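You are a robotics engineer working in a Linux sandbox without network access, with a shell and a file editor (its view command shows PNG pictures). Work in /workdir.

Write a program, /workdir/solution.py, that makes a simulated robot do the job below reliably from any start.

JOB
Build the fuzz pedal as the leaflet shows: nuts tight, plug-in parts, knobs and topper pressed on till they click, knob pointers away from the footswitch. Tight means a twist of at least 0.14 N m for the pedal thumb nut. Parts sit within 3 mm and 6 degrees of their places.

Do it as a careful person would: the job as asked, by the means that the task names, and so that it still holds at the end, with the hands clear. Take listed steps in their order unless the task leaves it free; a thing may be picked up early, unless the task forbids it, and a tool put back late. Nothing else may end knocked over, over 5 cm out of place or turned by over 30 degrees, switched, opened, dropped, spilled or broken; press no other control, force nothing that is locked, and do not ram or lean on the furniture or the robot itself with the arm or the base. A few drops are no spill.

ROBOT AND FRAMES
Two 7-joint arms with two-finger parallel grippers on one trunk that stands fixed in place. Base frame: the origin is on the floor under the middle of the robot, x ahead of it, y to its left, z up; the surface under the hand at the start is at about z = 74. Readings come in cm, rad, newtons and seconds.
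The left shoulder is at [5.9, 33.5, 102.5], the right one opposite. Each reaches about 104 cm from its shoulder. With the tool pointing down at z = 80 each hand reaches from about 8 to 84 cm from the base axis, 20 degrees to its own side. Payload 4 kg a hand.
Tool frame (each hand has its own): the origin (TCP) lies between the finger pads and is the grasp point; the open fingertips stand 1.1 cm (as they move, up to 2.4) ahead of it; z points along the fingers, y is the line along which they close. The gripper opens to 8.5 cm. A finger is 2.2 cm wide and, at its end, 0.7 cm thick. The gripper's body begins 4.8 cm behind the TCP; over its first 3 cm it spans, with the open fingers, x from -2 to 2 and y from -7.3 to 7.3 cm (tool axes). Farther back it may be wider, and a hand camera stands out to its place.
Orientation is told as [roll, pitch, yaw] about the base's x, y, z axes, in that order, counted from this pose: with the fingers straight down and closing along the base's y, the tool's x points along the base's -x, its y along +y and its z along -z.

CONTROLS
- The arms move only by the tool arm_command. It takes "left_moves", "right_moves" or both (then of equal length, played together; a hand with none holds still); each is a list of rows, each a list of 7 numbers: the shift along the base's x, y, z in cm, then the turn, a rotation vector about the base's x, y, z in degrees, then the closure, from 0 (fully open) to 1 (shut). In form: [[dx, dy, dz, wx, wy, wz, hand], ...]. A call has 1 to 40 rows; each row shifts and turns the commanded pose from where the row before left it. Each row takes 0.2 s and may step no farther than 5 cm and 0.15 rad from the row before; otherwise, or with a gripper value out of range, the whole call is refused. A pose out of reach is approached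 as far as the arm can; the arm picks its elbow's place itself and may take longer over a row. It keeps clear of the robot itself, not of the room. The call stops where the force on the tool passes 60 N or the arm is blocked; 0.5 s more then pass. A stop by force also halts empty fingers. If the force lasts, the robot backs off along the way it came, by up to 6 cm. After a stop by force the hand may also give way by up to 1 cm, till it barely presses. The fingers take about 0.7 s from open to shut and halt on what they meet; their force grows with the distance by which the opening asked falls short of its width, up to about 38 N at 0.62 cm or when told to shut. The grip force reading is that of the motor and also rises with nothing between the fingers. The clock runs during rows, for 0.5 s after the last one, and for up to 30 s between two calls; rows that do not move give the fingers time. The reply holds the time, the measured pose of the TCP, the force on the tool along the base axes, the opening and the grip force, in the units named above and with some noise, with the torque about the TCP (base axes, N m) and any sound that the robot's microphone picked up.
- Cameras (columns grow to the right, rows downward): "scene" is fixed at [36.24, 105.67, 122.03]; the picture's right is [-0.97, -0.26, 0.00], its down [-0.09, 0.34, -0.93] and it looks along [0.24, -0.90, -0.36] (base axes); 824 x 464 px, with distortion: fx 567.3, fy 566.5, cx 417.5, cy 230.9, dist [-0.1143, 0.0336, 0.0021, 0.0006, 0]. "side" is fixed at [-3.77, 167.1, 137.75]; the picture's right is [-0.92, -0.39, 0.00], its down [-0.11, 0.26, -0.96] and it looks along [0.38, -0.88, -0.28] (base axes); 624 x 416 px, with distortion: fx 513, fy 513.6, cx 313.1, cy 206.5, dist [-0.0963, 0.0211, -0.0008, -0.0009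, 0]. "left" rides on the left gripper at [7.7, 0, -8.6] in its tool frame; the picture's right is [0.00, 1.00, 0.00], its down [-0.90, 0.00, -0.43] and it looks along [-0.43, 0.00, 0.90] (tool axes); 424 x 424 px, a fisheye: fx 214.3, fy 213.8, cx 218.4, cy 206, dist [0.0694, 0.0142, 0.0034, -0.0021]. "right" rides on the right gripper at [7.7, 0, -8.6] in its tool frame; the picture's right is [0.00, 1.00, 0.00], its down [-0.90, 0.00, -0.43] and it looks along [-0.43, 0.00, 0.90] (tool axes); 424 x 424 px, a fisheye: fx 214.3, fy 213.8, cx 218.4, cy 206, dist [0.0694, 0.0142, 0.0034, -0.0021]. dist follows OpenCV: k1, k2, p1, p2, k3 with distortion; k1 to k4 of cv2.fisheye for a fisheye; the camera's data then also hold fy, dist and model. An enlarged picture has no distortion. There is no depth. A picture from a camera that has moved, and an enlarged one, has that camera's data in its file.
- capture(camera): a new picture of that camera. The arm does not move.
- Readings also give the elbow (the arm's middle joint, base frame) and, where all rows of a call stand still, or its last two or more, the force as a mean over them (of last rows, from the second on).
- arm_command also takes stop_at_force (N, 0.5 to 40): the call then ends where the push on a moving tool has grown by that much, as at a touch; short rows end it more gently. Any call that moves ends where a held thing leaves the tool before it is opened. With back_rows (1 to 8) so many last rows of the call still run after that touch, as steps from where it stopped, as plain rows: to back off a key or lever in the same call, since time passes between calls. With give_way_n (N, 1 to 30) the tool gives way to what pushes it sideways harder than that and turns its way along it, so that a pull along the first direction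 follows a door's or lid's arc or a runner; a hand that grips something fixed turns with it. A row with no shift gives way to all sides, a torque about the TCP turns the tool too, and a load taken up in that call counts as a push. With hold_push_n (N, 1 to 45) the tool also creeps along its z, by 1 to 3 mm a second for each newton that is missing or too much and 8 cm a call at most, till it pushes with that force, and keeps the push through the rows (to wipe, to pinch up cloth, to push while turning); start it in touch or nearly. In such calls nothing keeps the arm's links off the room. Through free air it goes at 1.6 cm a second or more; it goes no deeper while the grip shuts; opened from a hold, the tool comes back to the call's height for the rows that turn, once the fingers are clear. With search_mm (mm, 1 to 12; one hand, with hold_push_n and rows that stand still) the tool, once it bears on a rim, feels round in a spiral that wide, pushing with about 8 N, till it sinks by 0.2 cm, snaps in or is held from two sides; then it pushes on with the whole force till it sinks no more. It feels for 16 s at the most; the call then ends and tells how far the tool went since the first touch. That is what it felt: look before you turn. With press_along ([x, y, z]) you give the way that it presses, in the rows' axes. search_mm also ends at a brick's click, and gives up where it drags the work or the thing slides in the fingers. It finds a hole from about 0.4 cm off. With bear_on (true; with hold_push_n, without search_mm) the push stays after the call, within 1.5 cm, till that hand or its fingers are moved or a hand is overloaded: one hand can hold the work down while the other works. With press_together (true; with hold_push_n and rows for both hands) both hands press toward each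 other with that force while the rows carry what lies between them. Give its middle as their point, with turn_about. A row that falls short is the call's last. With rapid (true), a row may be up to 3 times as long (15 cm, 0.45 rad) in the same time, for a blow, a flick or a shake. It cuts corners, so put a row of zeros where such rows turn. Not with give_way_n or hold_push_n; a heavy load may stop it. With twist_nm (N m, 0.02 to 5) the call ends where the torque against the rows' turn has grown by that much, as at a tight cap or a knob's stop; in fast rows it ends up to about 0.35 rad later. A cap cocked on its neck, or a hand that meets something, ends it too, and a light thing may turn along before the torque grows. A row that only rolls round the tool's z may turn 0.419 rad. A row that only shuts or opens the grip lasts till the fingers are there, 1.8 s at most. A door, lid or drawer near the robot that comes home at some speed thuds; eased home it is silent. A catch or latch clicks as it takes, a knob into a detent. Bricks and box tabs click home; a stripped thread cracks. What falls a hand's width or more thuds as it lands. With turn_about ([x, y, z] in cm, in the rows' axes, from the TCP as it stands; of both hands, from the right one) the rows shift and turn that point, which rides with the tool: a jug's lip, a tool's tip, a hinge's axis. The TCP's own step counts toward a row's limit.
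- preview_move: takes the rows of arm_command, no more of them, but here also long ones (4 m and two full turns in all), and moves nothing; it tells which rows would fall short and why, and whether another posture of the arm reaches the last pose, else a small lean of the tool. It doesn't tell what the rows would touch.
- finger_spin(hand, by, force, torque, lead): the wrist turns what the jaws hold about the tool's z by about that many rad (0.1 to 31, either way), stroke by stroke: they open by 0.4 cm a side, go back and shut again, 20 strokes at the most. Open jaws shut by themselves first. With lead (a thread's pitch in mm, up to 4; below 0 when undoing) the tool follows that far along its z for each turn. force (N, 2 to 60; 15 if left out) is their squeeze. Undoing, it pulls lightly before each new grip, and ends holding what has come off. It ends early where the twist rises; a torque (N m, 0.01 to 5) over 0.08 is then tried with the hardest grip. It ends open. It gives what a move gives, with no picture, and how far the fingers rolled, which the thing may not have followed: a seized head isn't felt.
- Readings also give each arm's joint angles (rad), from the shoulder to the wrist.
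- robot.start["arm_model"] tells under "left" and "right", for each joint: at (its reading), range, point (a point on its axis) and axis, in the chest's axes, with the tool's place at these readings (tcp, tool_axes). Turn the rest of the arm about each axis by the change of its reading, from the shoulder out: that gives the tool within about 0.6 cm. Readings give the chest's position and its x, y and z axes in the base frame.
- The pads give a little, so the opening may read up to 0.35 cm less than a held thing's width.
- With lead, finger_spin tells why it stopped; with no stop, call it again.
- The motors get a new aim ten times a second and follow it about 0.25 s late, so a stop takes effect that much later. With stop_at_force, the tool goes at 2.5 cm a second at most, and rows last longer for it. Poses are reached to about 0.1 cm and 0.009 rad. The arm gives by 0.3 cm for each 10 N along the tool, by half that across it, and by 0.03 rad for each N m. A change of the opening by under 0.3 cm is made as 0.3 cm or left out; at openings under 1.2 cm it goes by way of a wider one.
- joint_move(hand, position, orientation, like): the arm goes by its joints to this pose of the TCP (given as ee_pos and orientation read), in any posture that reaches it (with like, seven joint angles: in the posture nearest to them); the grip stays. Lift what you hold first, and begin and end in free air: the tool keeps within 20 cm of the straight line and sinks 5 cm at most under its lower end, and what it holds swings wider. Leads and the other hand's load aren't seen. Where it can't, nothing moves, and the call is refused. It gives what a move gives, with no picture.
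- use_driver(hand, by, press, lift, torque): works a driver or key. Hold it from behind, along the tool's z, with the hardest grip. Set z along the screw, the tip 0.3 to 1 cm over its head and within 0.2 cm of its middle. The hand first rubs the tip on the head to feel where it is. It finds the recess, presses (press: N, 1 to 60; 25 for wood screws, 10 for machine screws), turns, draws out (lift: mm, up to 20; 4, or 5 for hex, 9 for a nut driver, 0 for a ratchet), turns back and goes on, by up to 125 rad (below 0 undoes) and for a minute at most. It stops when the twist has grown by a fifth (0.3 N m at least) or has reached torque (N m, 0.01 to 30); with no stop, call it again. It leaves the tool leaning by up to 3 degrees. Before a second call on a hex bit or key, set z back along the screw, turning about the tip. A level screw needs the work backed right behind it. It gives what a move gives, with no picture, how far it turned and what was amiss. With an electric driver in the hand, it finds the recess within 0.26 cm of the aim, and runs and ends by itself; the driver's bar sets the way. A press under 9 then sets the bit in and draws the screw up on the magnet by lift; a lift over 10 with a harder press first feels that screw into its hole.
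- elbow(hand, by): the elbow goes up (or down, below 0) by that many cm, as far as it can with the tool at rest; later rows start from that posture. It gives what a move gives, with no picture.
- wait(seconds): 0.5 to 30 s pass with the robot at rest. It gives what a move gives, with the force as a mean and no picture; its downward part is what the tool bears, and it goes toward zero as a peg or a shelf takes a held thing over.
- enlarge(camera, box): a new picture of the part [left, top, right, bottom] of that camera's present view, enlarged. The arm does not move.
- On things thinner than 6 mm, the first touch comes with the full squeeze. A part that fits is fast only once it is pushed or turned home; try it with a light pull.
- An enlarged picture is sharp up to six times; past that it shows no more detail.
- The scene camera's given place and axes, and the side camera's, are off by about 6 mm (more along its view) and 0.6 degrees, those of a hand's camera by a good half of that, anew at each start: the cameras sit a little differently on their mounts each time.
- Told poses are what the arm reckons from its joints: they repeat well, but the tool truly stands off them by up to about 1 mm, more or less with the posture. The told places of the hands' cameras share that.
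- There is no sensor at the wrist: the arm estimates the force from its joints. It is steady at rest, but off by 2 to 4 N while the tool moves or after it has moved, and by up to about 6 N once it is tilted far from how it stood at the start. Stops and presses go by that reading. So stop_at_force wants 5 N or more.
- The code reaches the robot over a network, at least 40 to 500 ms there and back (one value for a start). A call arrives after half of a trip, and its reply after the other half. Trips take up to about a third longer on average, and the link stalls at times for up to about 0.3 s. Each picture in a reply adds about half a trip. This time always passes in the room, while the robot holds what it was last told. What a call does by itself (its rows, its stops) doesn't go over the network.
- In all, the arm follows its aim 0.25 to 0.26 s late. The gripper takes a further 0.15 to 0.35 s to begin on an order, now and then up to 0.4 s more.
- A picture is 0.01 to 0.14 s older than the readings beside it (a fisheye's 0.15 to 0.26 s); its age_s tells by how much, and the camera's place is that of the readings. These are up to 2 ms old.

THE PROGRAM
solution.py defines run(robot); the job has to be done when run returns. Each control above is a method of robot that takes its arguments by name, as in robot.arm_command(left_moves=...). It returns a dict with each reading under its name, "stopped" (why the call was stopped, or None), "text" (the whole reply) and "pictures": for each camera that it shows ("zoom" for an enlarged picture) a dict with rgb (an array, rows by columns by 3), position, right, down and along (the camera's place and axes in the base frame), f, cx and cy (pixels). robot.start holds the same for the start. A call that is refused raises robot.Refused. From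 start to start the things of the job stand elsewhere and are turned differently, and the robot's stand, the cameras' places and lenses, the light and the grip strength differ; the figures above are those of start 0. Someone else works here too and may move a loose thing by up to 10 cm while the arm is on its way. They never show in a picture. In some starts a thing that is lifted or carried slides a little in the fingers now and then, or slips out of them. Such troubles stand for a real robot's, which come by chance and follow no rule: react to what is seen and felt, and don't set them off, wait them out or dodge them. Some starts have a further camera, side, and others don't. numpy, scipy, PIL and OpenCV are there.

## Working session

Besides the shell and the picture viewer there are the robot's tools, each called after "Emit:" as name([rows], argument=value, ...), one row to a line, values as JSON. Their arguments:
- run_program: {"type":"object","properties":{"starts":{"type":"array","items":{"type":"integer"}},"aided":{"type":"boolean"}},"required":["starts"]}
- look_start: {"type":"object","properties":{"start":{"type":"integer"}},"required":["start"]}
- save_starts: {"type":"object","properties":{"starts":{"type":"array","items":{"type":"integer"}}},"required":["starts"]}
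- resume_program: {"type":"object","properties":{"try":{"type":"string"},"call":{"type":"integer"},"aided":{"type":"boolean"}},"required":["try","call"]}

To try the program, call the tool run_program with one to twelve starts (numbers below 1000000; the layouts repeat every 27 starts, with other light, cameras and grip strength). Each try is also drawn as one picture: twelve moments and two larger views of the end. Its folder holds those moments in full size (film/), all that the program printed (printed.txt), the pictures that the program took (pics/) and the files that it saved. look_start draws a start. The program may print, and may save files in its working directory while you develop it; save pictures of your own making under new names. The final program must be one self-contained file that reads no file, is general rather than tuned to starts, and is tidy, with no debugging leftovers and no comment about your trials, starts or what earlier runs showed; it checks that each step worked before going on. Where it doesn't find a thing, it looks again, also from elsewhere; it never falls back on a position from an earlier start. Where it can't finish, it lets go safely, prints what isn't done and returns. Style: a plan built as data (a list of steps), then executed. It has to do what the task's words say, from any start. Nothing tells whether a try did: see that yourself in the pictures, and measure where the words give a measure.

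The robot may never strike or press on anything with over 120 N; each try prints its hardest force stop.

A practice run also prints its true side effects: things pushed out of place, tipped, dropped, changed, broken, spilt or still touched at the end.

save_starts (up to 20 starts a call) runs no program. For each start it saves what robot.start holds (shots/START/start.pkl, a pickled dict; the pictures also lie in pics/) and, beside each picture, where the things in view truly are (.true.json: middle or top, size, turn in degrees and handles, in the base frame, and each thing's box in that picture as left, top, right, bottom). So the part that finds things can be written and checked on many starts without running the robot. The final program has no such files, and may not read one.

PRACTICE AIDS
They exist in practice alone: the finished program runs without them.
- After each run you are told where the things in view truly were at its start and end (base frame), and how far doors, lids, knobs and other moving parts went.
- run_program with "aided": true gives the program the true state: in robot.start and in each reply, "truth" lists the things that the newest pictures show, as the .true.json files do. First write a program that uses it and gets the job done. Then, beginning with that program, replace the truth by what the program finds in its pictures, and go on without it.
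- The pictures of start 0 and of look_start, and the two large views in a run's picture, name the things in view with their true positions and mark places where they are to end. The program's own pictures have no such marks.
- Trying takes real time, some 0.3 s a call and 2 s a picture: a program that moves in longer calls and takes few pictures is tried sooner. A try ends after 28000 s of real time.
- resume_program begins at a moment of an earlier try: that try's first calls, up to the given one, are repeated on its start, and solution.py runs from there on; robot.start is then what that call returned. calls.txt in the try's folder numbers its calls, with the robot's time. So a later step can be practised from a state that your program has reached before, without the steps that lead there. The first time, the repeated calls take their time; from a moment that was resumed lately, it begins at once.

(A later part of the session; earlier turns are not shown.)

```bash
cd /workdir && cat src/p60_handler.py src/p70_builder.py
```

```text
# ---------------------------------------------------------------------------- handling parts

TOUCH = 6.0
DOWNWARD = [0, 0, -1]


@dataclass
class Load:
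    """A part between the fingers: held is its pose in the tool's frame, origin where it was taken from."""
    kind: Kind
    grip: Grip
    held: np.ndarray
    origin: np.ndarray


def way_in(tool):
    """The direction from which the fingers come to a pose: upward, but square to the jaws."""
    jaw = tool[:3, 1]
    return unit(Z - jaw[2] * jaw)


def centred(held, grip):
    """A part's pose in the tool once the pads have squared it up between them."""
    jaw = held[:3, :3] @ grip.jaw
    held = turned(held, turn_between(jaw, np.sign(jaw[1]) * Y), at(held, grip.middle))
    return shifted(held, -at(held, grip.middle)[1] * Y)


def pinches(hand, grip):
    return grip.width - min(0.45, 0.6 * grip.width) < hand.opening < grip.width + 0.25


class Handler:
    """Picks parts up and sets them down."""

    def __init__(self, rig):
        self.rig, self.bench = rig, Bench(rig)
        self.last_seen = None

    def descend(self, hand, T, force=TOUCH):
        """Goes gently to a pose below and tells how far short of it the tool ends."""
        hand.slide(T, 0.5, stop_at_force=force)
        return float(hand.pose[2, 3] - T[2, 3])

    def steady(self, hand, T, within=0.05, tries=3):
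        """Comes down to a pose nearby, and does so again, allowing for the miss, till it is met well."""
        aim = T
        for _ in range(tries):
            hand.follow(straight(hand.aim, shifted(aim, 0.8 * Z), 1.5) + [shifted(aim, z * Z) for z in (0.8, 0.4, 0)], rest=2)
            miss = T[:3, 3] - hand.pose[:3, 3]
            if np.linalg.norm(flat(miss)) < within and abs(miss[2]) < 0.2:
                break
            aim = shifted(pose(hand.aim[:3, 3], T[:3, :3]), 0.8 * miss)

    def confirm(self, hand, thing):
        """Checks from above that a part still lies where it was, and touches up its pose."""
        shape, big = thing.kind.shape, thing.kind in PLATES
        view = self.bench.picture(hand, at(thing.pose, shape.skin) if big else thing.place, 1.0 + shape.radius * (not big), [thing])
        slack = (1, 1, 0.5, 0.05, 0.05, 0.1) if big else (0.3, 0.3, 0.01, 0.005, 0.005, 0.1)
        result = refit([view], shape, thing.pose, (0.25, 0.5, 0.8) if big else (0.15, 0.35), slack)
        if result.points > 15:
            if result.score < 0.38 or colour_share([view], thing.kind, result.pose) < 0.15 * (not big):
                raise Trouble(f"the {thing.kind.name} is no longer where it was")
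            thing.pose = nearest_alike(thing.kind, result.pose, thing.pose)

    def hover(self, T, move):
        """Brings the opened hand over a part in the pose T."""
        tool = T @ inv(move.held)
        move.hand.set_opening(move.opening, now=False)
        move.hand.travel(shifted(tool, HOVER * way_in(tool)))

    def take_hold(self, thing, move):
        hand, tool = move.hand, thing.pose @ inv(move.held)
        self.steady(hand, shifted(tool, 2.2 * way_in(tool)), 0.09, 2)
        if self.descend(hand, shifted(hand.aim, -2.2 * way_in(tool))) > 0.3:
            raise Trouble(f"the fingers met something on their way to the {thing.kind.name}")
        hand.set_opening(0)
        if not pinches(hand, move.grip):
            raise Trouble(f"the fingers did not get the {thing.kind.name}")

    def pick_up(self, thing, move):
        hand = move.hand
        self.hover(thing.pose, move)
        self.bench.loose.remove(thing)
        self.last_seen = thing.place
        self.confirm(hand, thing)
        self.take_hold(thing, move)
        hand.load = Load(thing.kind, move.grip, centred(inv(hand.pose) @ thing.pose, move.grip), thing.pose)
        stopped = hand.slide(shifted(hand.aim, 2.5 * Z), 0.9)
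        if stopped or not pinches(hand, move.grip):
            raise Trouble(f"the {thing.kind.name} did not come up: {stopped}")

    def look_at_load(self, hand):
        """Finds out from a picture how the part really sits between the fingers."""
        load = hand.load
        shape = load.kind.shape
        view = hand.look(at(hand.pose @ load.held, shape.skin), 0.7)
        view.camera, view.screens = hand.mount, [(gripper_shape(hand.opening), np.eye(4))]
        slack = (1, 1, 1, 0.1, 0.1, 0.1) if hand.burdened else (0.2, 0.05, 0.2, 0.02, 0.1, 0.02)
        result = refit([view], shape, load.held, (0.25, 0.5, 0.8) if hand.burdened else (0.12, 0.25), slack)
        if result.score < 0.55:
            turns = np.arange(-30, 31, 3) * DEG / (3 if hand.burdened else 1)
            poses = [turned(load.held, a * Y, at(load.held, load.grip.middle)) for a in turns]
            start = scan([view], shape, poses, lattice(0.8, 0, 0.06)[:, [0, 2, 1]], 0.08)[0][1]
            result = max(result, refit([view], shape, start, (0.1, 0.3), slack), key=lambda each: each.score)
        if result.score < 0.35:
            raise Trouble(f"the {load.kind.name} is not to be seen between the fingers")
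        load.held = nearest_alike(load.kind, result.pose, load.held)
        turn = pointer_of([view], load.held) if load.kind in KNOBS else None
        if turn is not None:
            load.held = load.held @ pose(axes=rot(turn * Z))

    def let_go(self, hand):
        """Opens the fingers a little and lifts them clear."""
        hand.set_opening(min(max(hand.opening + 0.75, 1.25), FULL_OPENING))
        hand.load = None
        hand.slide(shifted(hand.aim, 2.5 * way_in(hand.aim)), 0.9)

    def set_down(self, hand, T):
        """Lays the held part down in the pose T and looks how it has come to rest."""
        kind = hand.load.kind
        hand.travel(shifted(T @ inv(hand.load.held), HOVER * Z))
        with suppress(Trouble):
            self.look_at_load(hand)
        tool = nearest_alike(kind, T, hand.pose @ hand.load.held) @ inv(hand.load.held)
        hand.slide(shifted(tool, 1.5 * Z))
        self.descend(hand, shifted(tool, -0.2 * Z))
        self.let_go(hand)
        self.last_seen = T[:3, 3]
        thing = Thing(kind, T) if kind in PLATES else self.bench.examine(T[:3, 3], [kind], hand)
        if thing is None:
            raise Trouble(f"the {kind.name} did not stay where it was set down")
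        if kind in PLATES:
            self.bench.loose.append(thing)
        return thing

    def free_hands(self):
        """After a trouble: puts back what is still held, and lifts the hands."""
        for hand in self.rig.hands:
            with suppress(Trouble):
                if hand.load and pinches(hand, hand.load.grip):
                    self.set_down(hand, shifted(hand.load.origin, 0.15 * Z))
            if hand.load:
                self.last_seen = (hand.pose @ hand.load.held)[:3, 3]
            if hand.load or hand.closure > 0.9:
                self.let_go(hand)

    def restock(self, wanted):
        """Looks for the parts that are wanted but not known, first where the last one was seen."""
        bench = self.bench
        if bench.lacking(wanted) and self.last_seen is not None:
            with suppress(OutOfReach):
                bench.examine(self.last_seen, bench.lacking(wanted))
        if bench.astray or bench.lacking(wanted, [*SMALL_KINDS, *PLATES]):
            bench.take_stock(wanted)


# ---------------------------------------------------------------------------- building the pedal

NUT_PITCH_MM, NUT_TORQUE = 0.8, 0.2
EASY_STRETCH = 71.3
OUTLINE = lattice(1, 0, 1) * [8.5, 6.75, 0]

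# What shows the pedal's pose, by the last big part put on, and the tips that stand through the face plate.
SIGHTS = {kind: Shape(marks=kind.shape.drawn + posts, bulk=kind.shape.solid + posts, step=0.12)
          for kind, posts in ((BASE, []), (BOARD, BASE.shape.drawn[1:]), (FACE, []))}
TIPS = {kind: Shape([Cone(radius, FACE_TOP + 0.3, top - bevel, rims=(False, True))], [Ring(radius - bevel, top)], step=0.03)
        for kinds, radius, top, bevel in (([NUT], 0.215, POST_TOP, 0.085), (KNOBS, 0.3, 5.61, 0.1), ([TOPPER], 0.5, 5.88, 0.12))
        for kind in kinds}


@dataclass
class Step:
    """One line of the plan. seat is the part's place in the pedal, lead_in how far above it the two first meet."""
    action: str
    kind: Kind = None
    seat: tuple = (0, 0, 0)
    lead_in: float = 0.0

    def __str__(self):
        return f"{self.action} the {self.kind.name}" if self.kind else self.action.replace("_", " ")


class Builder(Handler):
    """Carries out the steps of a plan."""

    def __init__(self, rig):
        super().__init__(rig)
        self.pedal_home = None

    def seat_of(self, step):
        return self.bench.pedal @ pose(step.seat)

    # Getting a part to its seat.

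    def choose(self, step, seats, leaning, begun):
        """Of the parts of a kind the handiest one, its next move and whether that ends at the seat."""
        things = [thing for thing in self.bench.loose if thing.kind is step.kind]
        for thing in sorted(things, key=lambda thing: (thing is not begun, gap(thing.pose, self.bench.pedal))):
            move, final = Planner(self.bench, thing).route(seats, leaning)
            if move:
                return thing, move, final
        raise Trouble(f"there is no way to take hold of the {step.kind.name}" if things else f"no {step.kind.name} is to be seen")

    def fetch(self, step, leaning=in_good_view, spare=0.0):
        """Gets a part into a hand in such a way that it can go to its seat."""
        thing = None
        for _ in range(5):
            seats = seat_poses(step.kind, shifted(self.seat_of(step), spare * Z))
            thing, move, final = self.choose(step, seats, leaning, thing)
            if final and step.kind in PLATES:
                self.hover(shifted(move.target, (step.lead_in - 2) * Z), move)
                self.sight_pedal(move.hand)
            self.pick_up(thing, move)
            if final:
                return move
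            thing = self.set_down(move.hand, move.target)
        raise Trouble(f"the {step.kind.name} does not come to lie the right way")

    def sight_pedal(self, hand, place=None):
        """Measures the pedal's pose afresh from where the hand is, with a closer look at a place in it."""
        bench = self.bench
        host = [kind for kind, _ in bench.built if kind in SIGHTS][-1]
        views = [bench.picture(hand, at(bench.pedal, host.shape.skin), 0.8, [host, BASE])]
        if place is not None:
            views.append(bench.picture(hand, at(bench.pedal, place), 2.2, [host, BASE]))
        result = refit(views, SIGHTS[host], bench.pedal, (0.2, 0.4, 0.7), (0.5, 0.5, 0.1, 0.004, 0.004, 0.1))
        if result.score < 0.4:
            bench.astray = True
            raise Trouble("the pedal is no longer where it was")
        anchor = at(result.pose, POST_TOP * Z if place is None else place)
        bench.pedal = turned(result.pose, turn_between(result.pose[:3, 2], Z), anchor)
        return views[-1]

    def sight_seat(self, hand, step, over):
        """The seat's pose, as seen with the part held just beside it."""
        back = -unit(flat(over[:3, 0]))
        mouth = np.add(step.seat, (step.lead_in + step.kind.shape.skin[:, 2].min()) * Z)
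        hand.travel(shifted(over, 2.2 * back))
        views = [self.sight_pedal(hand, mouth)]
        if step.kind in TIPS:
            aside = max((back * 7, np.cross(Z, back) * 5, np.cross(back, Z) * 5), key=lambda way: -hand.strain(shifted(over, way)))
            hand.slide(shifted(over, aside), rest=3)
            views.append(self.bench.picture(hand, at(self.bench.pedal, mouth), 1.5, [FACE, BASE, BOARD]))
            views[0].screens = [screen for screen in views[0].screens if screen[0] is not BOARD.shape]
            foot = self.bench.pedal @ pose([*step.seat[:2], 0])
            result = refit(views, TIPS[step.kind], foot, (0.08, 0.15, 0.25), (0.15, 0.15, 0.2, 1e-4, 1e-4, 1e-4))
            if result.score > 0.4:
                return shifted(self.seat_of(step), result.pose[:3, 3] - foot[:3, 3])
        return self.seat_of(step)

    def line_up(self, step, move):
        """Brings the held part just over its seat; gives the tool's pose with the part seated."""
        hand, load = move.hand, move.hand.load
        planned = nearest_alike(step.kind, self.seat_of(step), move.target)
        top = max(at(thing.pose, thing.kind.shape.skin)[:, 2].max() for thing in self.bench.in_pedal)
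        rise = top + 1.0 - at(planned, np.concatenate([step.kind.shape.skin] + PRONGS.get(step.kind, [])))[:, 2].min()
        over = shifted(planned @ inv(load.held), rise * Z)
        if hand.burdened:
            hand.travel(over)
        seat = self.seat_of(step) if hand.burdened else self.sight_seat(hand, step, over)
        self.look_at_load(hand)
        tool = nearest_alike(step.kind, seat, hand.pose @ load.held) @ inv(load.held)
        hand.slide(shifted(tool, rise * Z))
        if rise > step.lead_in + 2 and self.descend(hand, shifted(tool, (step.lead_in + 1.2) * Z), 8) > 0.4:
            raise Trouble(f"the {step.kind.name} met something on its way to its seat")
        self.steady(hand, shifted(tool, (step.lead_in + 0.4) * Z))
        return tool

    def wiggle(self, hand, radius, push=TOUCH):
        """Presses the held part down lightly while moving it about, so that it finds its way."""
        start, middle = hand.aim, (hand.aim @ hand.load.held)[:3, 3]
        poses = []
        for k in range(1, 17):
            swing = min(1, k / 3, (16 - k) / 3)
            T = turned(start, swing * 0.4 * DEG * np.sin(0.53 * k) * Z, middle)
            poses.append(shifted(T, swing * radius * np.array([np.sin(1.31 * k), np.sin(0.83 * k), 0])))
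        hand.follow(poses, hold_push_n=push, press_along=DOWNWARD)

    def work_in(self, hand, tool, enough, radii=(0.1, 0.15, 0.15, 0.2, 0.25, 0.2)):
        """Lowers the held part; tells whether the tool got within enough of the given pose."""
        for radius in radii:
            self.descend(hand, shifted(hand.aim, (tool[2, 3] - hand.aim[2, 3]) * Z))
            if hand.pose[2, 3] - tool[2, 3] > enough:
                self.wiggle(hand, radius)
            if not pinches(hand, hand.load.grip):
                raise Trouble(f"the {hand.load.kind.name} has left the fingers")
            if hand.pose[2, 3] - tool[2, 3] <= enough:
                return True
        return False

    def check_seated(self, hand, step):
        """Looks whether the part that was let go sits in its seat, and notes it as built in."""
        bench, shape, seat = self.bench, step.kind.shape, self.seat_of(step)
        hand.slide(shifted(hand.aim, 2.5 * Z), rest=3)
        view = bench.picture(hand, at(seat, shape.skin), 1.0, [BASE, BOARD] if step.kind in PLATES else [])
        result = refit([view], shape, seat, (0.15, 0.35), (0.3, 0.3, 0.1, 0.01, 0.01, 0.05))
        self.last_seen = seat[:3, 3]
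        if result.points > 20 and (result.score < 0.3 or gap(result.pose, seat) > 0.5):
            raise Trouble(f"the {step.kind.name} does not sit in its seat")
        bench.built.append((step.kind, pose(step.seat)))

    # The actions of the plan.

    def get_ready(self, _step):
        for hand in self.rig.hands:
            hand.calibrate()

    def lay(self, step):
        """Lowers a part onto its posts or into its place and lets go."""
        spare = 0.5 if step.kind is SPACER else 0.0
        move = self.fetch(step, spare=spare)
        tool = self.line_up(step, move)
        if not self.work_in(move.hand, shifted(tool, spare * Z), 0.4):
            raise Trouble(f"the {step.kind.name} does not go into its seat")
        if not spare:
            self.work_in(move.hand, shifted(tool, -0.1 * Z), 0.2, (0.1, 0.15))
        self.let_go(move.hand)
        self.check_seated(move.hand, step)

    def press(self, step):
        """Sets a part into its seat and presses till it clicks."""
        move = self.fetch(step)
        hand = move.hand
        tool = self.line_up(step, move)
        self.rig.sounds = ""
        self.work_in(hand, tool, step.lead_in - 0.25, (0.1, 0.15))
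        for push in (15, 25, 35, 45):
            if not self.rig.heard("snap", "click"):
                hand.follow([], 6, hold_push_n=push, press_along=DOWNWARD)
        if not self.rig.heard("snap", "click"):
            raise Trouble(f"the {step.kind.name} does not click home")
        self.let_go(hand)
        self.check_seated(hand, step)

    def screw(self, step):
        """Sets a nut on its post and spins it down till it is tight."""
        if self.stretch(self.seat_of(step)[:3, 3]) > EASY_STRETCH + 0.7:
            self.pedal_home = self.bench.pedal if self.pedal_home is None else self.pedal_home
            self.slide_pedal(self.berth(step))
        move = self.fetch(step, straight_down)
        hand = move.hand
        tool = self.line_up(step, move)
        if not self.work_in(hand, tool, step.lead_in - 0.22):
            raise Trouble("the nut does not go onto its post")
        hand.load, self.last_seen = None, self.seat_of(step)[:3, 3]
        for _ in range(4):
            text = self.rig.call("finger_spin", hand=hand.name, by=25, lead=NUT_PITCH_MM, torque=NUT_TORQUE)["text"]
            if "stopped" in text:
                break
        hand.aim = hand.pose
        short = hand.pose[2, 3] - tool[2, 3]
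        self.let_go(hand)
        if "torque asked for" not in text or short > 0.45:
            raise Trouble("the nut did not come tight on the face plate")
        self.check_seated(hand, step)

    def slide_back(self, _step):
        if self.pedal_home is not None:
            self.slide_pedal(self.pedal_home)

    # Bringing the posts within reach of an upright hand.

    def stretch(self, place):
        return min(hand.forearm(place + 5.5 * Z, -Z)[1] for hand in self.rig.hands)

    def track(self, T, margin):
        """The part of the bench that the pedal passes over on its way to the pose T."""
        corners = np.concatenate([at(S, OUTLINE) for S in [self.bench.pedal] + straight(self.bench.pedal, T, 5)])
        return cv2.dilate(paint(np.zeros(EXTENT, np.uint8), corners, 1), disc(margin)) > 0

    def berth(self, step):
        """A place on the mat where an upright hand reaches the step's post, and the other bare ones if it can."""
        bench, ranked = self.bench, []
        bare = [(*xy, step.seat[2]) for xy in POSTS if not any(k is NUT and np.allclose(T[:2, 3], xy) for k, T in bench.built)]
        for dx, dy, yaw in itertools.product(np.arange(-20, 1, 0.5), np.arange(-24, 25, 1.0), np.array([0, -12, 12, -25, 25]) * DEG):
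            T = shifted(turned(bench.pedal, yaw * Z, bench.pedal[:3, 3]), [dx, dy, 0])
            if (abs(at(inv(bench.mat.pose) @ T, OUTLINE)[:, :2]) < MAT_HALF).all():
                beyond = [max(0.0, self.stretch(at(T, seat)) - EASY_STRETCH) for seat in [step.seat] + bare]
                if beyond[0] < 0.6:
                    ranked.append((np.hypot(dx, dy) + 25 * abs(yaw) + sum(min(15 * b, 12) for b in beyond), T))
        fixed = bench.heights(bench.fixtures + [t for t in bench.loose if t.kind in PLATES]) > bench.mat.place[2] + 0.2
        best = (np.inf, None)
        for cost, T in sorted(ranked, key=lambda entry: entry[0]):
            if cost < best[0] and not (self.track(T, 0.35) & fixed).any():
                best = min(best, (cost + 3 * len(self.in_the_way(T)), T), key=lambda entry: entry[0])
        if best[1] is None:
            raise Trouble("there is no room to bring the pedal within reach")
        return best[1]

    def in_the_way(self, T):
        track = self.track(T, 0.6)
        return [thing for thing in self.bench.loose if track[cells(at(thing.pose, thing.kind.shape.skin))].any()]

    def slide_pedal(self, T):
        """Clears the way and slides the pedal over the mat by its handle."""
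        bench = self.bench
        for thing in self.in_the_way(T):
            move, _ = Planner(bench, thing).route([], None, self.track(T, 4.5))
            if move is None:
                raise Trouble(f"the {thing.kind.name} is in the pedal's way")
            self.pick_up(thing, move)
            self.set_down(move.hand, move.target)
        face = Thing(FACE, bench.pedal)
        planner = Planner(bench, face, [t for t in bench.things if t.kind is not FACE] + Planner.bulk_of(face))
        move = planner.transfer(planner.picks(face.pose), [T])
        if move is None:
            raise Trouble("no hand can slide the pedal by its handle")
        hand = move.hand
        self.hover(face.pose, move)
        self.sight_pedal(hand)
        face.pose = bench.pedal
        self.take_hold(face, move)
        held = inv(hand.pose) @ face.pose
        stopped = hand.slide(shifted(T, (face.pose[2, 3] - T[2, 3]) * Z) @ inv(held), 0.5, rest=2, stop_at_force=18)
        bench.pedal = level(shifted(hand.pose @ held, (face.pose[2, 3] - (hand.pose @ held)[2, 3]) * Z))
        self.let_go(hand)
        hand.follow([], 2)
        self.sight_pedal(hand)
        if stopped or np.linalg.norm(flat(bench.pedal[:3, 3] - T[:3, 3])) > 1:
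            raise Trouble("the pedal did not slide all the way")

    # Going through the plan.

    def perform(self, step, wanted):
        """Does a step, beginning it again after a trouble; tells whether it is done."""
        for _ in range(5):
            try:
                self.free_hands()
                if step.kind:
                    self.restock(wanted)
                getattr(self, step.action)(step)
                return True
            except Trouble as trouble:
                print(f"Trying to {step}: {trouble}.")
        return False

    def withdraw(self):
        with suppress(Trouble):
            self.free_hands()
        for hand in sorted(self.rig.hands, key=lambda hand: hand.pose[2, 3]):
            with suppress(Trouble):
                hand.go_over(hand.home)


PLAN = [Step("get_ready"),
        *(Step("lay", SPACER, (*xy, 0.6), POST_TOP) for xy in POSTS),
        Step("lay", BOARD, lead_in=POST_TOP - 1.2),
        Step("press", MODULE, (*MODULE_SOCKET, 2.61), 0.5),
        *(Step("press", TRANSISTOR, (*xy, 2.56), 0.5) for xy in SOCKETS),
        Step("lay", BATTERY, (*CRADLE, 2.21), 0.6),
        Step("lay", FRAME, lead_in=1.4),
        Step("lay", FACE, lead_in=1.9),
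        *(Step("screw", NUT, (*xy, FACE_TOP + 0.6), POST_TOP - FACE_TOP) for xy in POSTS[::-1]),
        Step("slide_back"),
        Step("press", TOPPER, (*FOOTSWITCH, 5.7), 0.8),
        *(Step("press", knob, (*xy, 5.5), 1.0) for knob, xy in zip(KNOBS, POTS))]


def run(robot):
    builder = Builder(Rig(robot))
    for number, step in enumerate(PLAN):
        if not builder.perform(step, [later.kind for later in PLAN[number:]]):
            print("Not done: " + "; ".join(map(str, PLAN[number:])) + ".")
            break
    else:
        print("The pedal is built.")
    builder.withdraw()
```

```bash
cd /workdir && cat src/p20_fit.py src/p22_recognise.py src/p24_survey.py
```

```text
# ---------------------------------------------------------------------------- fitting shapes to pictures

class View:
    """An enlarged picture of a hand camera, with the poses of the camera and the tool."""

    def __init__(self, picture, camera, tool, opening):
        self.rgb, self.camera, self.tool, self.opening = picture["rgb"], camera, tool, opening
        self.f, self.centre = picture["f"], np.array([picture["cx"], picture["cy"]])
        self.size = np.array(self.rgb.shape[1::-1])
        self.image = cv2.GaussianBlur(np.sqrt(self.rgb.astype(np.float32) + 8) * 20, (0, 0), 0.9)
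        self.screens = [(gripper_shape(opening), tool)]
        self.edge_maps = {}

    @property
    def eye(self):
        return self.camera[:3, 3]

    def pixels(self, points):
        p = (points - self.eye) @ self.camera[:3, :3]
        return self.f * p[..., :2] / np.maximum(p[..., 2:], 0.1) + self.centre

    def rays(self, pixels):
        p = (np.asarray(pixels, float) - self.centre) / self.f
        return unit(np.concatenate([p, np.ones_like(p[..., :1])], -1) @ self.camera[:3, :3].T)

    def on_level(self, pixels, z):
        d = self.rays(pixels)
        return self.eye + d * (z - self.eye[2]) / d[..., 2:]

    def sample(self, pixels, image=None):
        grid = np.asarray(pixels, np.float32).reshape(len(pixels), -1, 2)
        out = cv2.remap(self.image if image is None else image, grid, None, cv2.INTER_LINEAR,
                        borderMode=cv2.BORDER_REPLICATE)
        return out.reshape(*pixels.shape[:-1], -1)

    def shows(self, points, margin=4):
        uv = self.pixels(points)
        seen = ((uv > margin) & (uv < self.size - margin)).all(-1)
        for shape, T in self.screens:
            back = inv(T)
            seen &= ~shape.hides(at(back, points), at(back, self.eye), 0.04)
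        return seen

    def outline(self, shape, T, rough=False):
        """The shape's visible edge points: in space, in the picture, and their normals in the picture."""
        points, along = shape.edges(at(inv(T), self.eye), rough)
        points, along = at(T, points), along @ T[:3, :3].T
        uv = self.pixels(points)
        tangent = self.pixels(points + 0.01 * along) - uv
        seen = self.shows(points)
        return points[seen], uv[seen], unit(tangent[seen] @ [[0, 1], [-1, 0]])

    def find_edges(self, uv, normals, reach):
        """For each point, how far along its normal the likeliest edge lies, and its contrast."""
        steps = np.arange(-int(reach) - 2, int(reach) + 3.0)
        tangents = normals @ [[0, 1], [-1, 0]]
        strip = uv[:, None] + steps[:, None] * normals[:, None]
        profile = sum(self.sample(strip + s * tangents[:, None]) for s in (-1.5, 0, 1.5)) / 3
        slope = np.linalg.norm(profile[:, 2:] - profile[:, :-2], axis=2) / 2
        mid, before, after = slope[:, 1:-1], slope[:, :-2], slope[:, 2:]
        peak = (mid >= before) & (mid > after)
        worth = peak * mid / (mid + 2 * FAINT) * np.exp(-(steps[2:-2] / reach) ** 2)
        rows, best = np.arange(len(uv)), worth.argmax(1)
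        m, b, a = mid[rows, best], before[rows, best], after[rows, best]
        offset = steps[2:-2][best] + np.clip((a - b) / (4 * m - 2 * a - 2 * b + 1e-6), -0.5, 0.5)
        return offset, m * peak[rows, best]

    def edge_map(self, radius):
        """For eight directions of the normal, how firm an edge lies within radius pixels of each pixel."""
        radius = int(np.clip(round(radius), 1, 12))
        if radius not in self.edge_maps:
            gx, gy = (cv2.Sobel(self.image, cv2.CV_32F, *order, scale=1 / 8) for order in ((1, 0), (0, 1)))
            xx, xy, yy = (cv2.blur((a * b).sum(2), (3, 3)) for a, b in ((gx, gx), (gx, gy), (gy, gy)))
            disc = cv2.getStructuringElement(cv2.MORPH_ELLIPSE, (radius | 1, radius | 1))
            layers = []
            for a in np.arange(8) * np.pi / 4:
                lead = np.maximum((xx - yy) * np.cos(a) + 2 * xy * np.sin(a) - 0.3 * (xx + yy), 0) / 0.7
                firm = cv2.dilate(firmness(np.sqrt(lead)).astype(np.float32), disc)
                layers.append(255 * cv2.GaussianBlur(firm, (0, 0), radius / 2))
            self.edge_maps = {radius: np.array(layers, np.uint8)}
        return self.edge_maps[radius]

    def motion(self, points, normals):
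        """How many pixels each point goes along its normal for a shift by 1 cm along x, y and z."""
        p = (points - self.eye) @ self.camera[:3, :3]
        inward = -(normals * p[:, :2]).sum(1, keepdims=True) / p[:, 2:]
        return self.f / p[:, 2:] * np.concatenate([normals, inward], 1) @ self.camera[:3, :3].T


FAINT = 4.0


@dataclass
class Fit:
    pose: np.ndarray
    score: float
    points: int


def firmness(contrast):
    return contrast ** 2 / (contrast ** 2 + FAINT ** 2)


def match(view, shape, T, reach):
    """Edge matches of a shape in a view: points, their motion, their misses in pixels, their weights."""
    points, uv, normals = view.outline(shape, T)
    if not len(points):
        return points, points, np.zeros(0), np.zeros(0)
    miss, contrast = view.find_edges(uv, normals, reach)
    return points, view.motion(points, normals), miss, firmness(contrast)


def fit(views, shape, T, reach=0.2, slack=(1, 1, 1, 1, 1, 1), prior=None):
    """Moves the shape till its edges lie on the pictures' edges.

    reach is how far off (cm) it may be at first; slack is how far it may differ from the prior
    along and about x, y and z. A list of shapes gives one for each view.
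    """
    shapes = shape if isinstance(shape, list) else [shape] * len(views)
    prior = T if prior is None else prior
    scale = np.mean([v.f / np.linalg.norm(v.eye - T[:3, 3]) for v in views])
    stiffness = np.diag(16 / np.square(slack))
    for pixels in np.geomspace(max(reach * scale, 3), 2, 7):
        points, motion, miss, firm = map(np.concatenate, zip(*(match(*p, T, pixels) for p in zip(views, shapes))))
        J = np.concatenate([motion, np.cross(points - T[:3, 3], motion)], 1)
        off = np.concatenate([prior[:3, 3] - T[:3, 3], rotvec(prior[:3, :3] @ T[:3, :3].T)])
        step = np.zeros(6)
        for width in (0.6, 0.4, 0.3):
            weight = firm / (1 + ((miss - J @ step) / max(width * pixels, 0.8)) ** 2) ** 2
            H = J.T @ (J * weight[:, None]) + stiffness
            step = np.linalg.solve(H, J.T @ (weight * miss) + stiffness @ off)
        T = pose(T[:3, 3] + step[:3], rot(step[3:]) @ T[:3, :3])
    return Fit(T, *agreement(views, shapes, T))


def refit(views, shape, T, reaches, slack):
    """The best of several fits near a known pose, each begun with another reach."""
    fits = [fit(views, shape, fit(views, shape, T, reach, slack).pose, 0.07, slack, T) for reach in reaches]
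    return max(fits, key=lambda result: result.score)


def agreement(views, shapes, T):
    """The share of the visible edge points that lie on an edge, and how many are visible."""
    shapes = shapes if isinstance(shapes, list) else [shapes] * len(views)
    _, _, miss, firm = map(np.concatenate, zip(*(match(*p, T, 3) for p in zip(views, shapes))))
    return float((firm * np.exp(-(miss / 1.8) ** 2)).sum() / max(len(miss), 1)), len(miss)


def lattice(xy, z, step):
    """Shifts of up to xy sideways and z upward or downward."""
    ranges = [np.arange(-int(r / step), int(r / step) + 1) * step for r in (xy, xy, z)]
    return np.stack(np.meshgrid(*ranges), -1).reshape(-1, 3)


def scan(views, shape, poses, shifts, tolerance):
    """Tries each pose with each shift; gives for each pose its best score and place, the best first."""
    shapes = shape if isinstance(shape, list) else [shape] * len(views)
    middle = poses[0][:3, 3]
    tables = []
    for view in views:
        moves = np.round(view.pixels(middle + shifts) - view.pixels(middle)).astype(int).clip(-200, 200)
        pad = int(abs(moves).max())
        edges = np.pad(view.edge_map(tolerance * view.f / np.linalg.norm(view.eye - middle)), ((0, 0), (pad, pad), (pad, pad)))
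        moves, which = np.unique(moves @ [1, edges.shape[2]], return_inverse=True)
        tables.append((edges, pad, moves, which))
    found = []
    for T in poses:
        total, count = np.zeros(len(shifts)), 4
        for view, shape, (edges, pad, moves, which) in zip(views, shapes, tables):
            _, uv, normals = view.outline(shape, T, rough=True)
            layer = np.round(np.arctan2(normals[:, 1], normals[:, 0]) * 8 / np.pi).astype(int) % 8
            index = np.ravel_multi_index((layer, *(np.round(uv).astype(int) + pad).T[::-1]), edges.shape)
            total += edges.ravel()[index[:, None] + moves].sum(0, dtype=np.uint32)[which]
            count += len(uv)
        found.append((total.max() / count / 255, shifted(T, shifts[total.argmax()])))
    return sorted(found, key=lambda entry: -entry[0])


# ---------------------------------------------------------------------------- telling what a thing is

def colour_masks(rgb):
    hsv = cv2.cvtColor(np.atleast_3d(rgb).astype(np.float32).reshape(len(rgb), -1, 3) / 255, cv2.COLOR_RGB2HSV)
    hue, rich, bright = np.moveaxis(hsv.reshape(rgb.shape), -1, 0)

    def hues(low, high):
        return (hue - low) % 360 < high - low

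    return {"red": hues(-25, 12) & (rich > 0.42), "orange": hues(0, 27) & (rich > 0.48),
            "gold": hues(25, 75) & ((rich > 0.6) | (bright > 0.93) & (hue > 44)),
            "wood": hues(20, 50) & (rich > 0.27) & (rich < 0.68), "green": hues(95, 160) & (rich > 0.25),
            "teal": hues(155, 194) & (rich > 0.3), "blue": hues(194, 230) & (rich > 0.27),
            "pale": (rich < 0.27) & (bright > 0.45), "dark": (bright < 0.2) | (rich < 0.27) & (bright < 0.5)}


def colour_share(views, kind, T):
    """How much of a part's outline is filled with its own colours."""
    if not kind.colours:
        return 1.0
    shares = []
    for view in views:
        points = at(T, 0.8 * kind.shape.skin)
        points = points[view.shows(points)]
        if len(points):
            masks = colour_masks(view.sample(view.pixels(points), view.rgb))
            shares.append(np.any([masks[c] for c in kind.colours], 0).mean())
    return float(np.mean(shares)) if shares else 0.0


def attitudes(kind):
    """Ways to be turned, some 18 degrees apart, leaving out those that look the same."""
    found = []
    for tilt in np.arange(0, 91 if kind.same and kind.round else 181, 18) * DEG:
        yaws = np.linspace(0, 2 * np.pi, max(1, round(22 * np.sin(tilt))), endpoint=False)
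        rolls = [0] if kind.round else np.arange(0, 180, 18) * DEG
        if tilt < 91 * DEG or len(kind.same) < 2:
            found += [rot(yaw * Z) @ rot(tilt * Y) @ rot(roll * Z) for yaw in yaws for roll in rolls]
    return found


def pointer_of(views, T):
    """The turn of a knob's white pointer about the knob's axis, or None if it is not seen."""
    yaws = np.arange(0, 360, 1.5) * DEG
    spokes = np.linspace(0.3, 0.85, 8)[:, None] * np.array([heading(yaw) for yaw in yaws])[:, None] + 0.9 * Z
    whiteness = []
    for view in views:
        points = at(T, spokes)
        facing = unit(view.eye - T[:3, 3]) @ T[:3, 2]
        if facing > 0.2 and view.shows(points.reshape(-1, 3)).mean() > 0.8:
            pale = np.quantile(view.sample(view.pixels(points)).min(2), 0.3, axis=1)
            whiteness.append(pale - ndimage.median_filter(pale, 41, mode="wrap"))
    if whiteness:
        ridge = ndimage.gaussian_filter1d(np.mean(whiteness, 0), 2.5, mode="wrap")
        if ridge.max() > 12:
            weight = np.maximum(ridge - ridge.max() / 2, 0) * (abs(wrap(yaws - yaws[ridge.argmax()])) < 0.5)
            return float(np.angle(weight @ np.exp(1j * yaws)))
    return None


def hint_share(views, kind, T):
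    """How well pins, legs or a pointer show where the pose has them; a half where nothing tells."""
    if kind in KNOBS:
        return 0.5 if pointer_of(views, T) is None else 1.0
    hints = Shape(bulk=kind.shape.solid, hints=kind.shape.hints, step=0.03)
    if sum(len(view.outline(hints, T, rough=True)[0]) for view in views) < 20:
        return 0.5
    return scan(views, hints, [T], np.zeros((1, 3)), 0.1)[0][0]


def settle(views, kind, T, reach=0.2):
    """Fits a small part from a rough pose; the score also counts its hints and colours."""
    slack = (1, 1, 1, 0.5, 0.5, 0.5)
    result = fit(views, kind.shape, fit(views, kind.shape, T, reach, slack).pose, 0.08, slack)
    rough = scan(views, kind.shape, [result.pose], np.zeros((1, 3)), 0.07)[0][0]
    result.score = (result.score + rough) / 2 * (0.85 + 0.3 * hint_share(views, kind, result.pose))
    result.score *= min(1, 0.4 + 1.5 * colour_share(views, kind, result.pose))
    return result


def best_fit(views, kind, place):
    """The best fit of one kind of small part near a place, however it is turned."""
    size = kind.shape.radius
    step = max(0.13, 0.085 * size)
    found = scan(views, kind.shape, [pose(place, axes) for axes in attitudes(kind)], lattice(0.6 + 0.5 * size, 1.0, step), 1.25 * step)
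    best = max((settle(views, kind, T, 1.5 * step) for _, T in found[:4]), key=lambda result: result.score)
    if best.score > 0.4 and len(kind.same) < 2:
        rivals = [best.pose @ pose(axes=rot(quarters * np.pi / 2 * Y)) for quarters in ((2,) if kind.round else (1, 2, 3))]
        best = max([best] + [settle(views, kind, T, 0.15) for T in rivals], key=lambda result: result.score)
    if 0.4 < best.score < 0.72:
        nearby = [best.pose @ pose(axes=rot(turn)) for turn in lattice(11, 0 if kind.round else 11, 5) * DEG]
        found = scan(views, kind.shape, nearby, lattice(0.3, 0.5, 0.06), 0.07)
        best = max([best] + [settle(views, kind, T, 0.08) for _, T in found[:3]], key=lambda result: result.score)
    return best


def recognise(views, place, kinds):
    """The kinds that the small part near a place could be, with their fits, the likeliest first."""
    around = place + lattice(1.2, 0, 0.15)
    seen = colour_masks(np.concatenate([view.sample(view.pixels(around), view.rgb) for view in views]))
    fits = []
    for kind in kinds:
        if not kind.colours or seen[kind.colours[0]].mean() > 0.06:
            fits.append((kind, best_fit(views, kind, place)))
            if fits[-1][1].score > 0.72:
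                break
    return sorted(fits, key=lambda entry: -entry[1].score)


# ---------------------------------------------------------------------------- the bench seen from above

CELL = 0.1
CORNER, EXTENT = np.array([35.0, -75.0]), (800, 1500)
MAT_HALF, MAT_MARGIN, MAT_THICKNESS = (16, 38), 0.4, 1.1


def cells(points):
    """The row and column of the bench's maps under each point."""
    index = np.round((np.asarray(points)[..., :2] - CORNER) / CELL).astype(int)
    return index[..., 0].clip(0, EXTENT[0] - 1), index[..., 1].clip(0, EXTENT[1] - 1)


def paint(chart, points, value):
    """Fills the hull of the points on a map of the bench."""
    corners = np.round((points[:, 1::-1] - CORNER[::-1]) / CELL * 16).astype(np.int32)
    return cv2.fillConvexPoly(chart, cv2.convexHull(corners), value, cv2.LINE_8, 4)


def disc(radius):
    return cv2.getStructuringElement(cv2.MORPH_ELLIPSE, (2 * round(radius / CELL) + 1,) * 2)


class Tile:
    """One survey picture laid flat on the bench, with the places in it that stand out."""

    def __init__(self, view, middle, level):
        self.view, self.middle, self.level = view, np.array([*middle, level]), level
        rows, columns = cells([self.middle - 18, self.middle + 18])
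        self.window = np.s_[rows[0]:rows[1], columns[0]:columns[1]]
        self.points = np.dstack([*(np.mgrid[self.window] * CELL + CORNER[:, None, None]),
                                 np.full(np.mgrid[self.window][0].shape, level)])
        uv = view.pixels(self.points)
        self.seen = view.shows(self.points.reshape(-1, 3), 1).reshape(uv.shape[:2])
        self.rgb = cv2.GaussianBlur(view.sample(uv, view.rgb), (0, 0), 1)
        self.image = view.sample(uv)

    @cached_property
    def contrast(self):
        """How far each place differs from the strips of bench both along and across it, from 0 to 1."""
        small = cv2.resize(self.image, None, fx=1 / 3, fy=1 / 3, interpolation=cv2.INTER_AREA)
        backs = [cv2.resize(ndimage.median_filter(small, size), self.image.shape[1::-1]) for size in ((35, 1, 1), (1, 35, 1))]
        return np.minimum(np.min([np.linalg.norm(self.image - back, axis=2) for back in backs], 0) / 35, 1)

    def spots(self, things):
        """Small patches that stand out and have sharp edges all round, leaving out known things."""
        free = (self.seen & ~self.cover(things, 0.3)).astype(np.float32)
        gx, gy = (cv2.Sobel(self.image, cv2.CV_32F, *order, scale=1 / 8) for order in ((1, 0), (0, 1)))
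        weight = free / ((gx ** 2 + gy ** 2).sum(2) + 8 ** 2)
        xx, xy, yy = (cv2.GaussianBlur((a * b).sum(2) * weight, (0, 0), 0.6 / CELL) for a, b in ((gx, gx), (gx, gy), (gy, gy)))
        all_round = (xx + yy) / 2 - np.hypot((xx - yy) / 2, xy)
        strength = np.sqrt(cv2.GaussianBlur(self.contrast * free, (0, 0), 0.45 / CELL)) * np.minimum(all_round / 0.16, 1)
        peaks = (strength >= cv2.dilate(strength, disc(0.9))) & (strength > 0.12)
        return [(float(strength[tuple(index)]), self.points[tuple(index)]) for index in np.argwhere(peaks)]

    def cover(self, things, margin):
        """Where the things hide the bench in this picture."""
        chart, eye = np.zeros(EXTENT, np.uint8), self.view.eye
        for thing in things:
            for corners in thing.kind.shape.corners:
                rays = at(thing.pose, corners) - eye
                paint(chart, eye + rays * (self.level - eye[2]) / rays[:, 2:], 1)
        return cv2.dilate(chart[self.window], disc(margin)) > 0


def mosaic(tiles):
    """A map of the bench in colour, each place from the tile nearest to it, and which tile that is."""
    rgb, source, nearest = np.zeros((*EXTENT, 3), np.uint8), np.full(EXTENT, -1, np.int8), np.full(EXTENT, 99, np.float32)
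    for number, tile in enumerate(tiles):
        distance = np.linalg.norm(tile.points - tile.middle, axis=2)
        better = tile.seen & (distance <= nearest[tile.window])
        rgb[tile.window][better], nearest[tile.window][better] = tile.rgb[better], distance[better]
        source[tile.window][better] = number
    return rgb, source


def best_patch(mask, half, yaws, hollow=False):
    """The place and turn at which a rectangle best covers a mask and no more, and how well."""
    coarse = 4
    mask = cv2.resize(mask.astype(np.float32), None, fx=1 / coarse, fy=1 / coarse, interpolation=cv2.INTER_AREA)
    steps = np.arange(-int(np.hypot(*half) / CELL / coarse) - 5, int(np.hypot(*half) / CELL / coarse) + 6) * CELL * coarse
    grid, best = np.stack(np.meshgrid(steps, steps, indexing="ij"), -1), (-1, None)
    for yaw in yaws:
        outside = (abs(grid @ rot(yaw * Z)[:2, :2]) - half).max(-1)
        inner, outer = (abs(outside + 0.2) < 0.8, abs(outside - 2) < 0.7) if hollow else (outside < 0, abs(outside - 0.8) < 0.6)
        score = cv2.filter2D(mask, -1, (inner / inner.sum() - outer / outer.sum()).astype(np.float32),
                             borderType=cv2.BORDER_CONSTANT)
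        if score.max() > best[0]:
            place = CORNER + (np.add(np.unravel_index(score.argmax(), score.shape), 0.375)) * coarse * CELL
            best = (float(score.max()), pose([*place, 0], rot(yaw * Z)))
    return best


def find_plate(views, kind, T, shift=1.2, turn=6 * DEG, either_way=False):
    """Fits one of the big parts, which lies level somewhere near T."""
    views = [v for v in views if len(v.outline(kind.shape, T)[0]) > 20]
    if not views:
        return Fit(T, 0.0, 0)
    yaws = np.linspace(-turn, turn, 2 * int(turn / (1.2 * DEG)) + 1)
    fits = []
    for flip in (0, np.pi) if either_way and not kind.same else (0,):
        poses = [pose(T[:3, 3], rot((flip + yaw) * Z) @ T[:3, :3]) for yaw in yaws]
        start = scan(views, kind.shape, poses, lattice(shift, 0, 0.1), 0.22)[0][1]
        slack = (1, 1, 0.3, 0.01, 0.01, 0.2)
        fits.append(fit(views, kind.shape, fit(views, kind.shape, start, 0.4, slack).pose, 0.12, slack))
    return max(fits, key=lambda result: result.score)


def find_mat(tiles, masks, level):
    half = np.subtract(MAT_HALF, MAT_MARGIN)
    _, T = best_patch(masks["blue"], half, np.arange(-20, 21, 2) * DEG)
    corners = [(*(half * s), 0) for s in ((1, 1), (1, -1), (-1, -1), (-1, 1))]
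    border = Shape(marks=[Stroke(a, b) for a, b in zip(corners, np.roll(corners, 1, 0))], step=0.5)
    T, views = shifted(T, level * Z), [tile.view for tile in tiles]
    start = scan(views, border, [turned(T, a * DEG * Z, T[:3, 3]) for a in np.arange(-1.5, 1.6, 0.25)], lattice(1.2, 0, 0.1), 0.15)
    return fit(views, border, start[0][1], 0.2, (1, 1, 0.05, 0.001, 0.001, 0.1))
```

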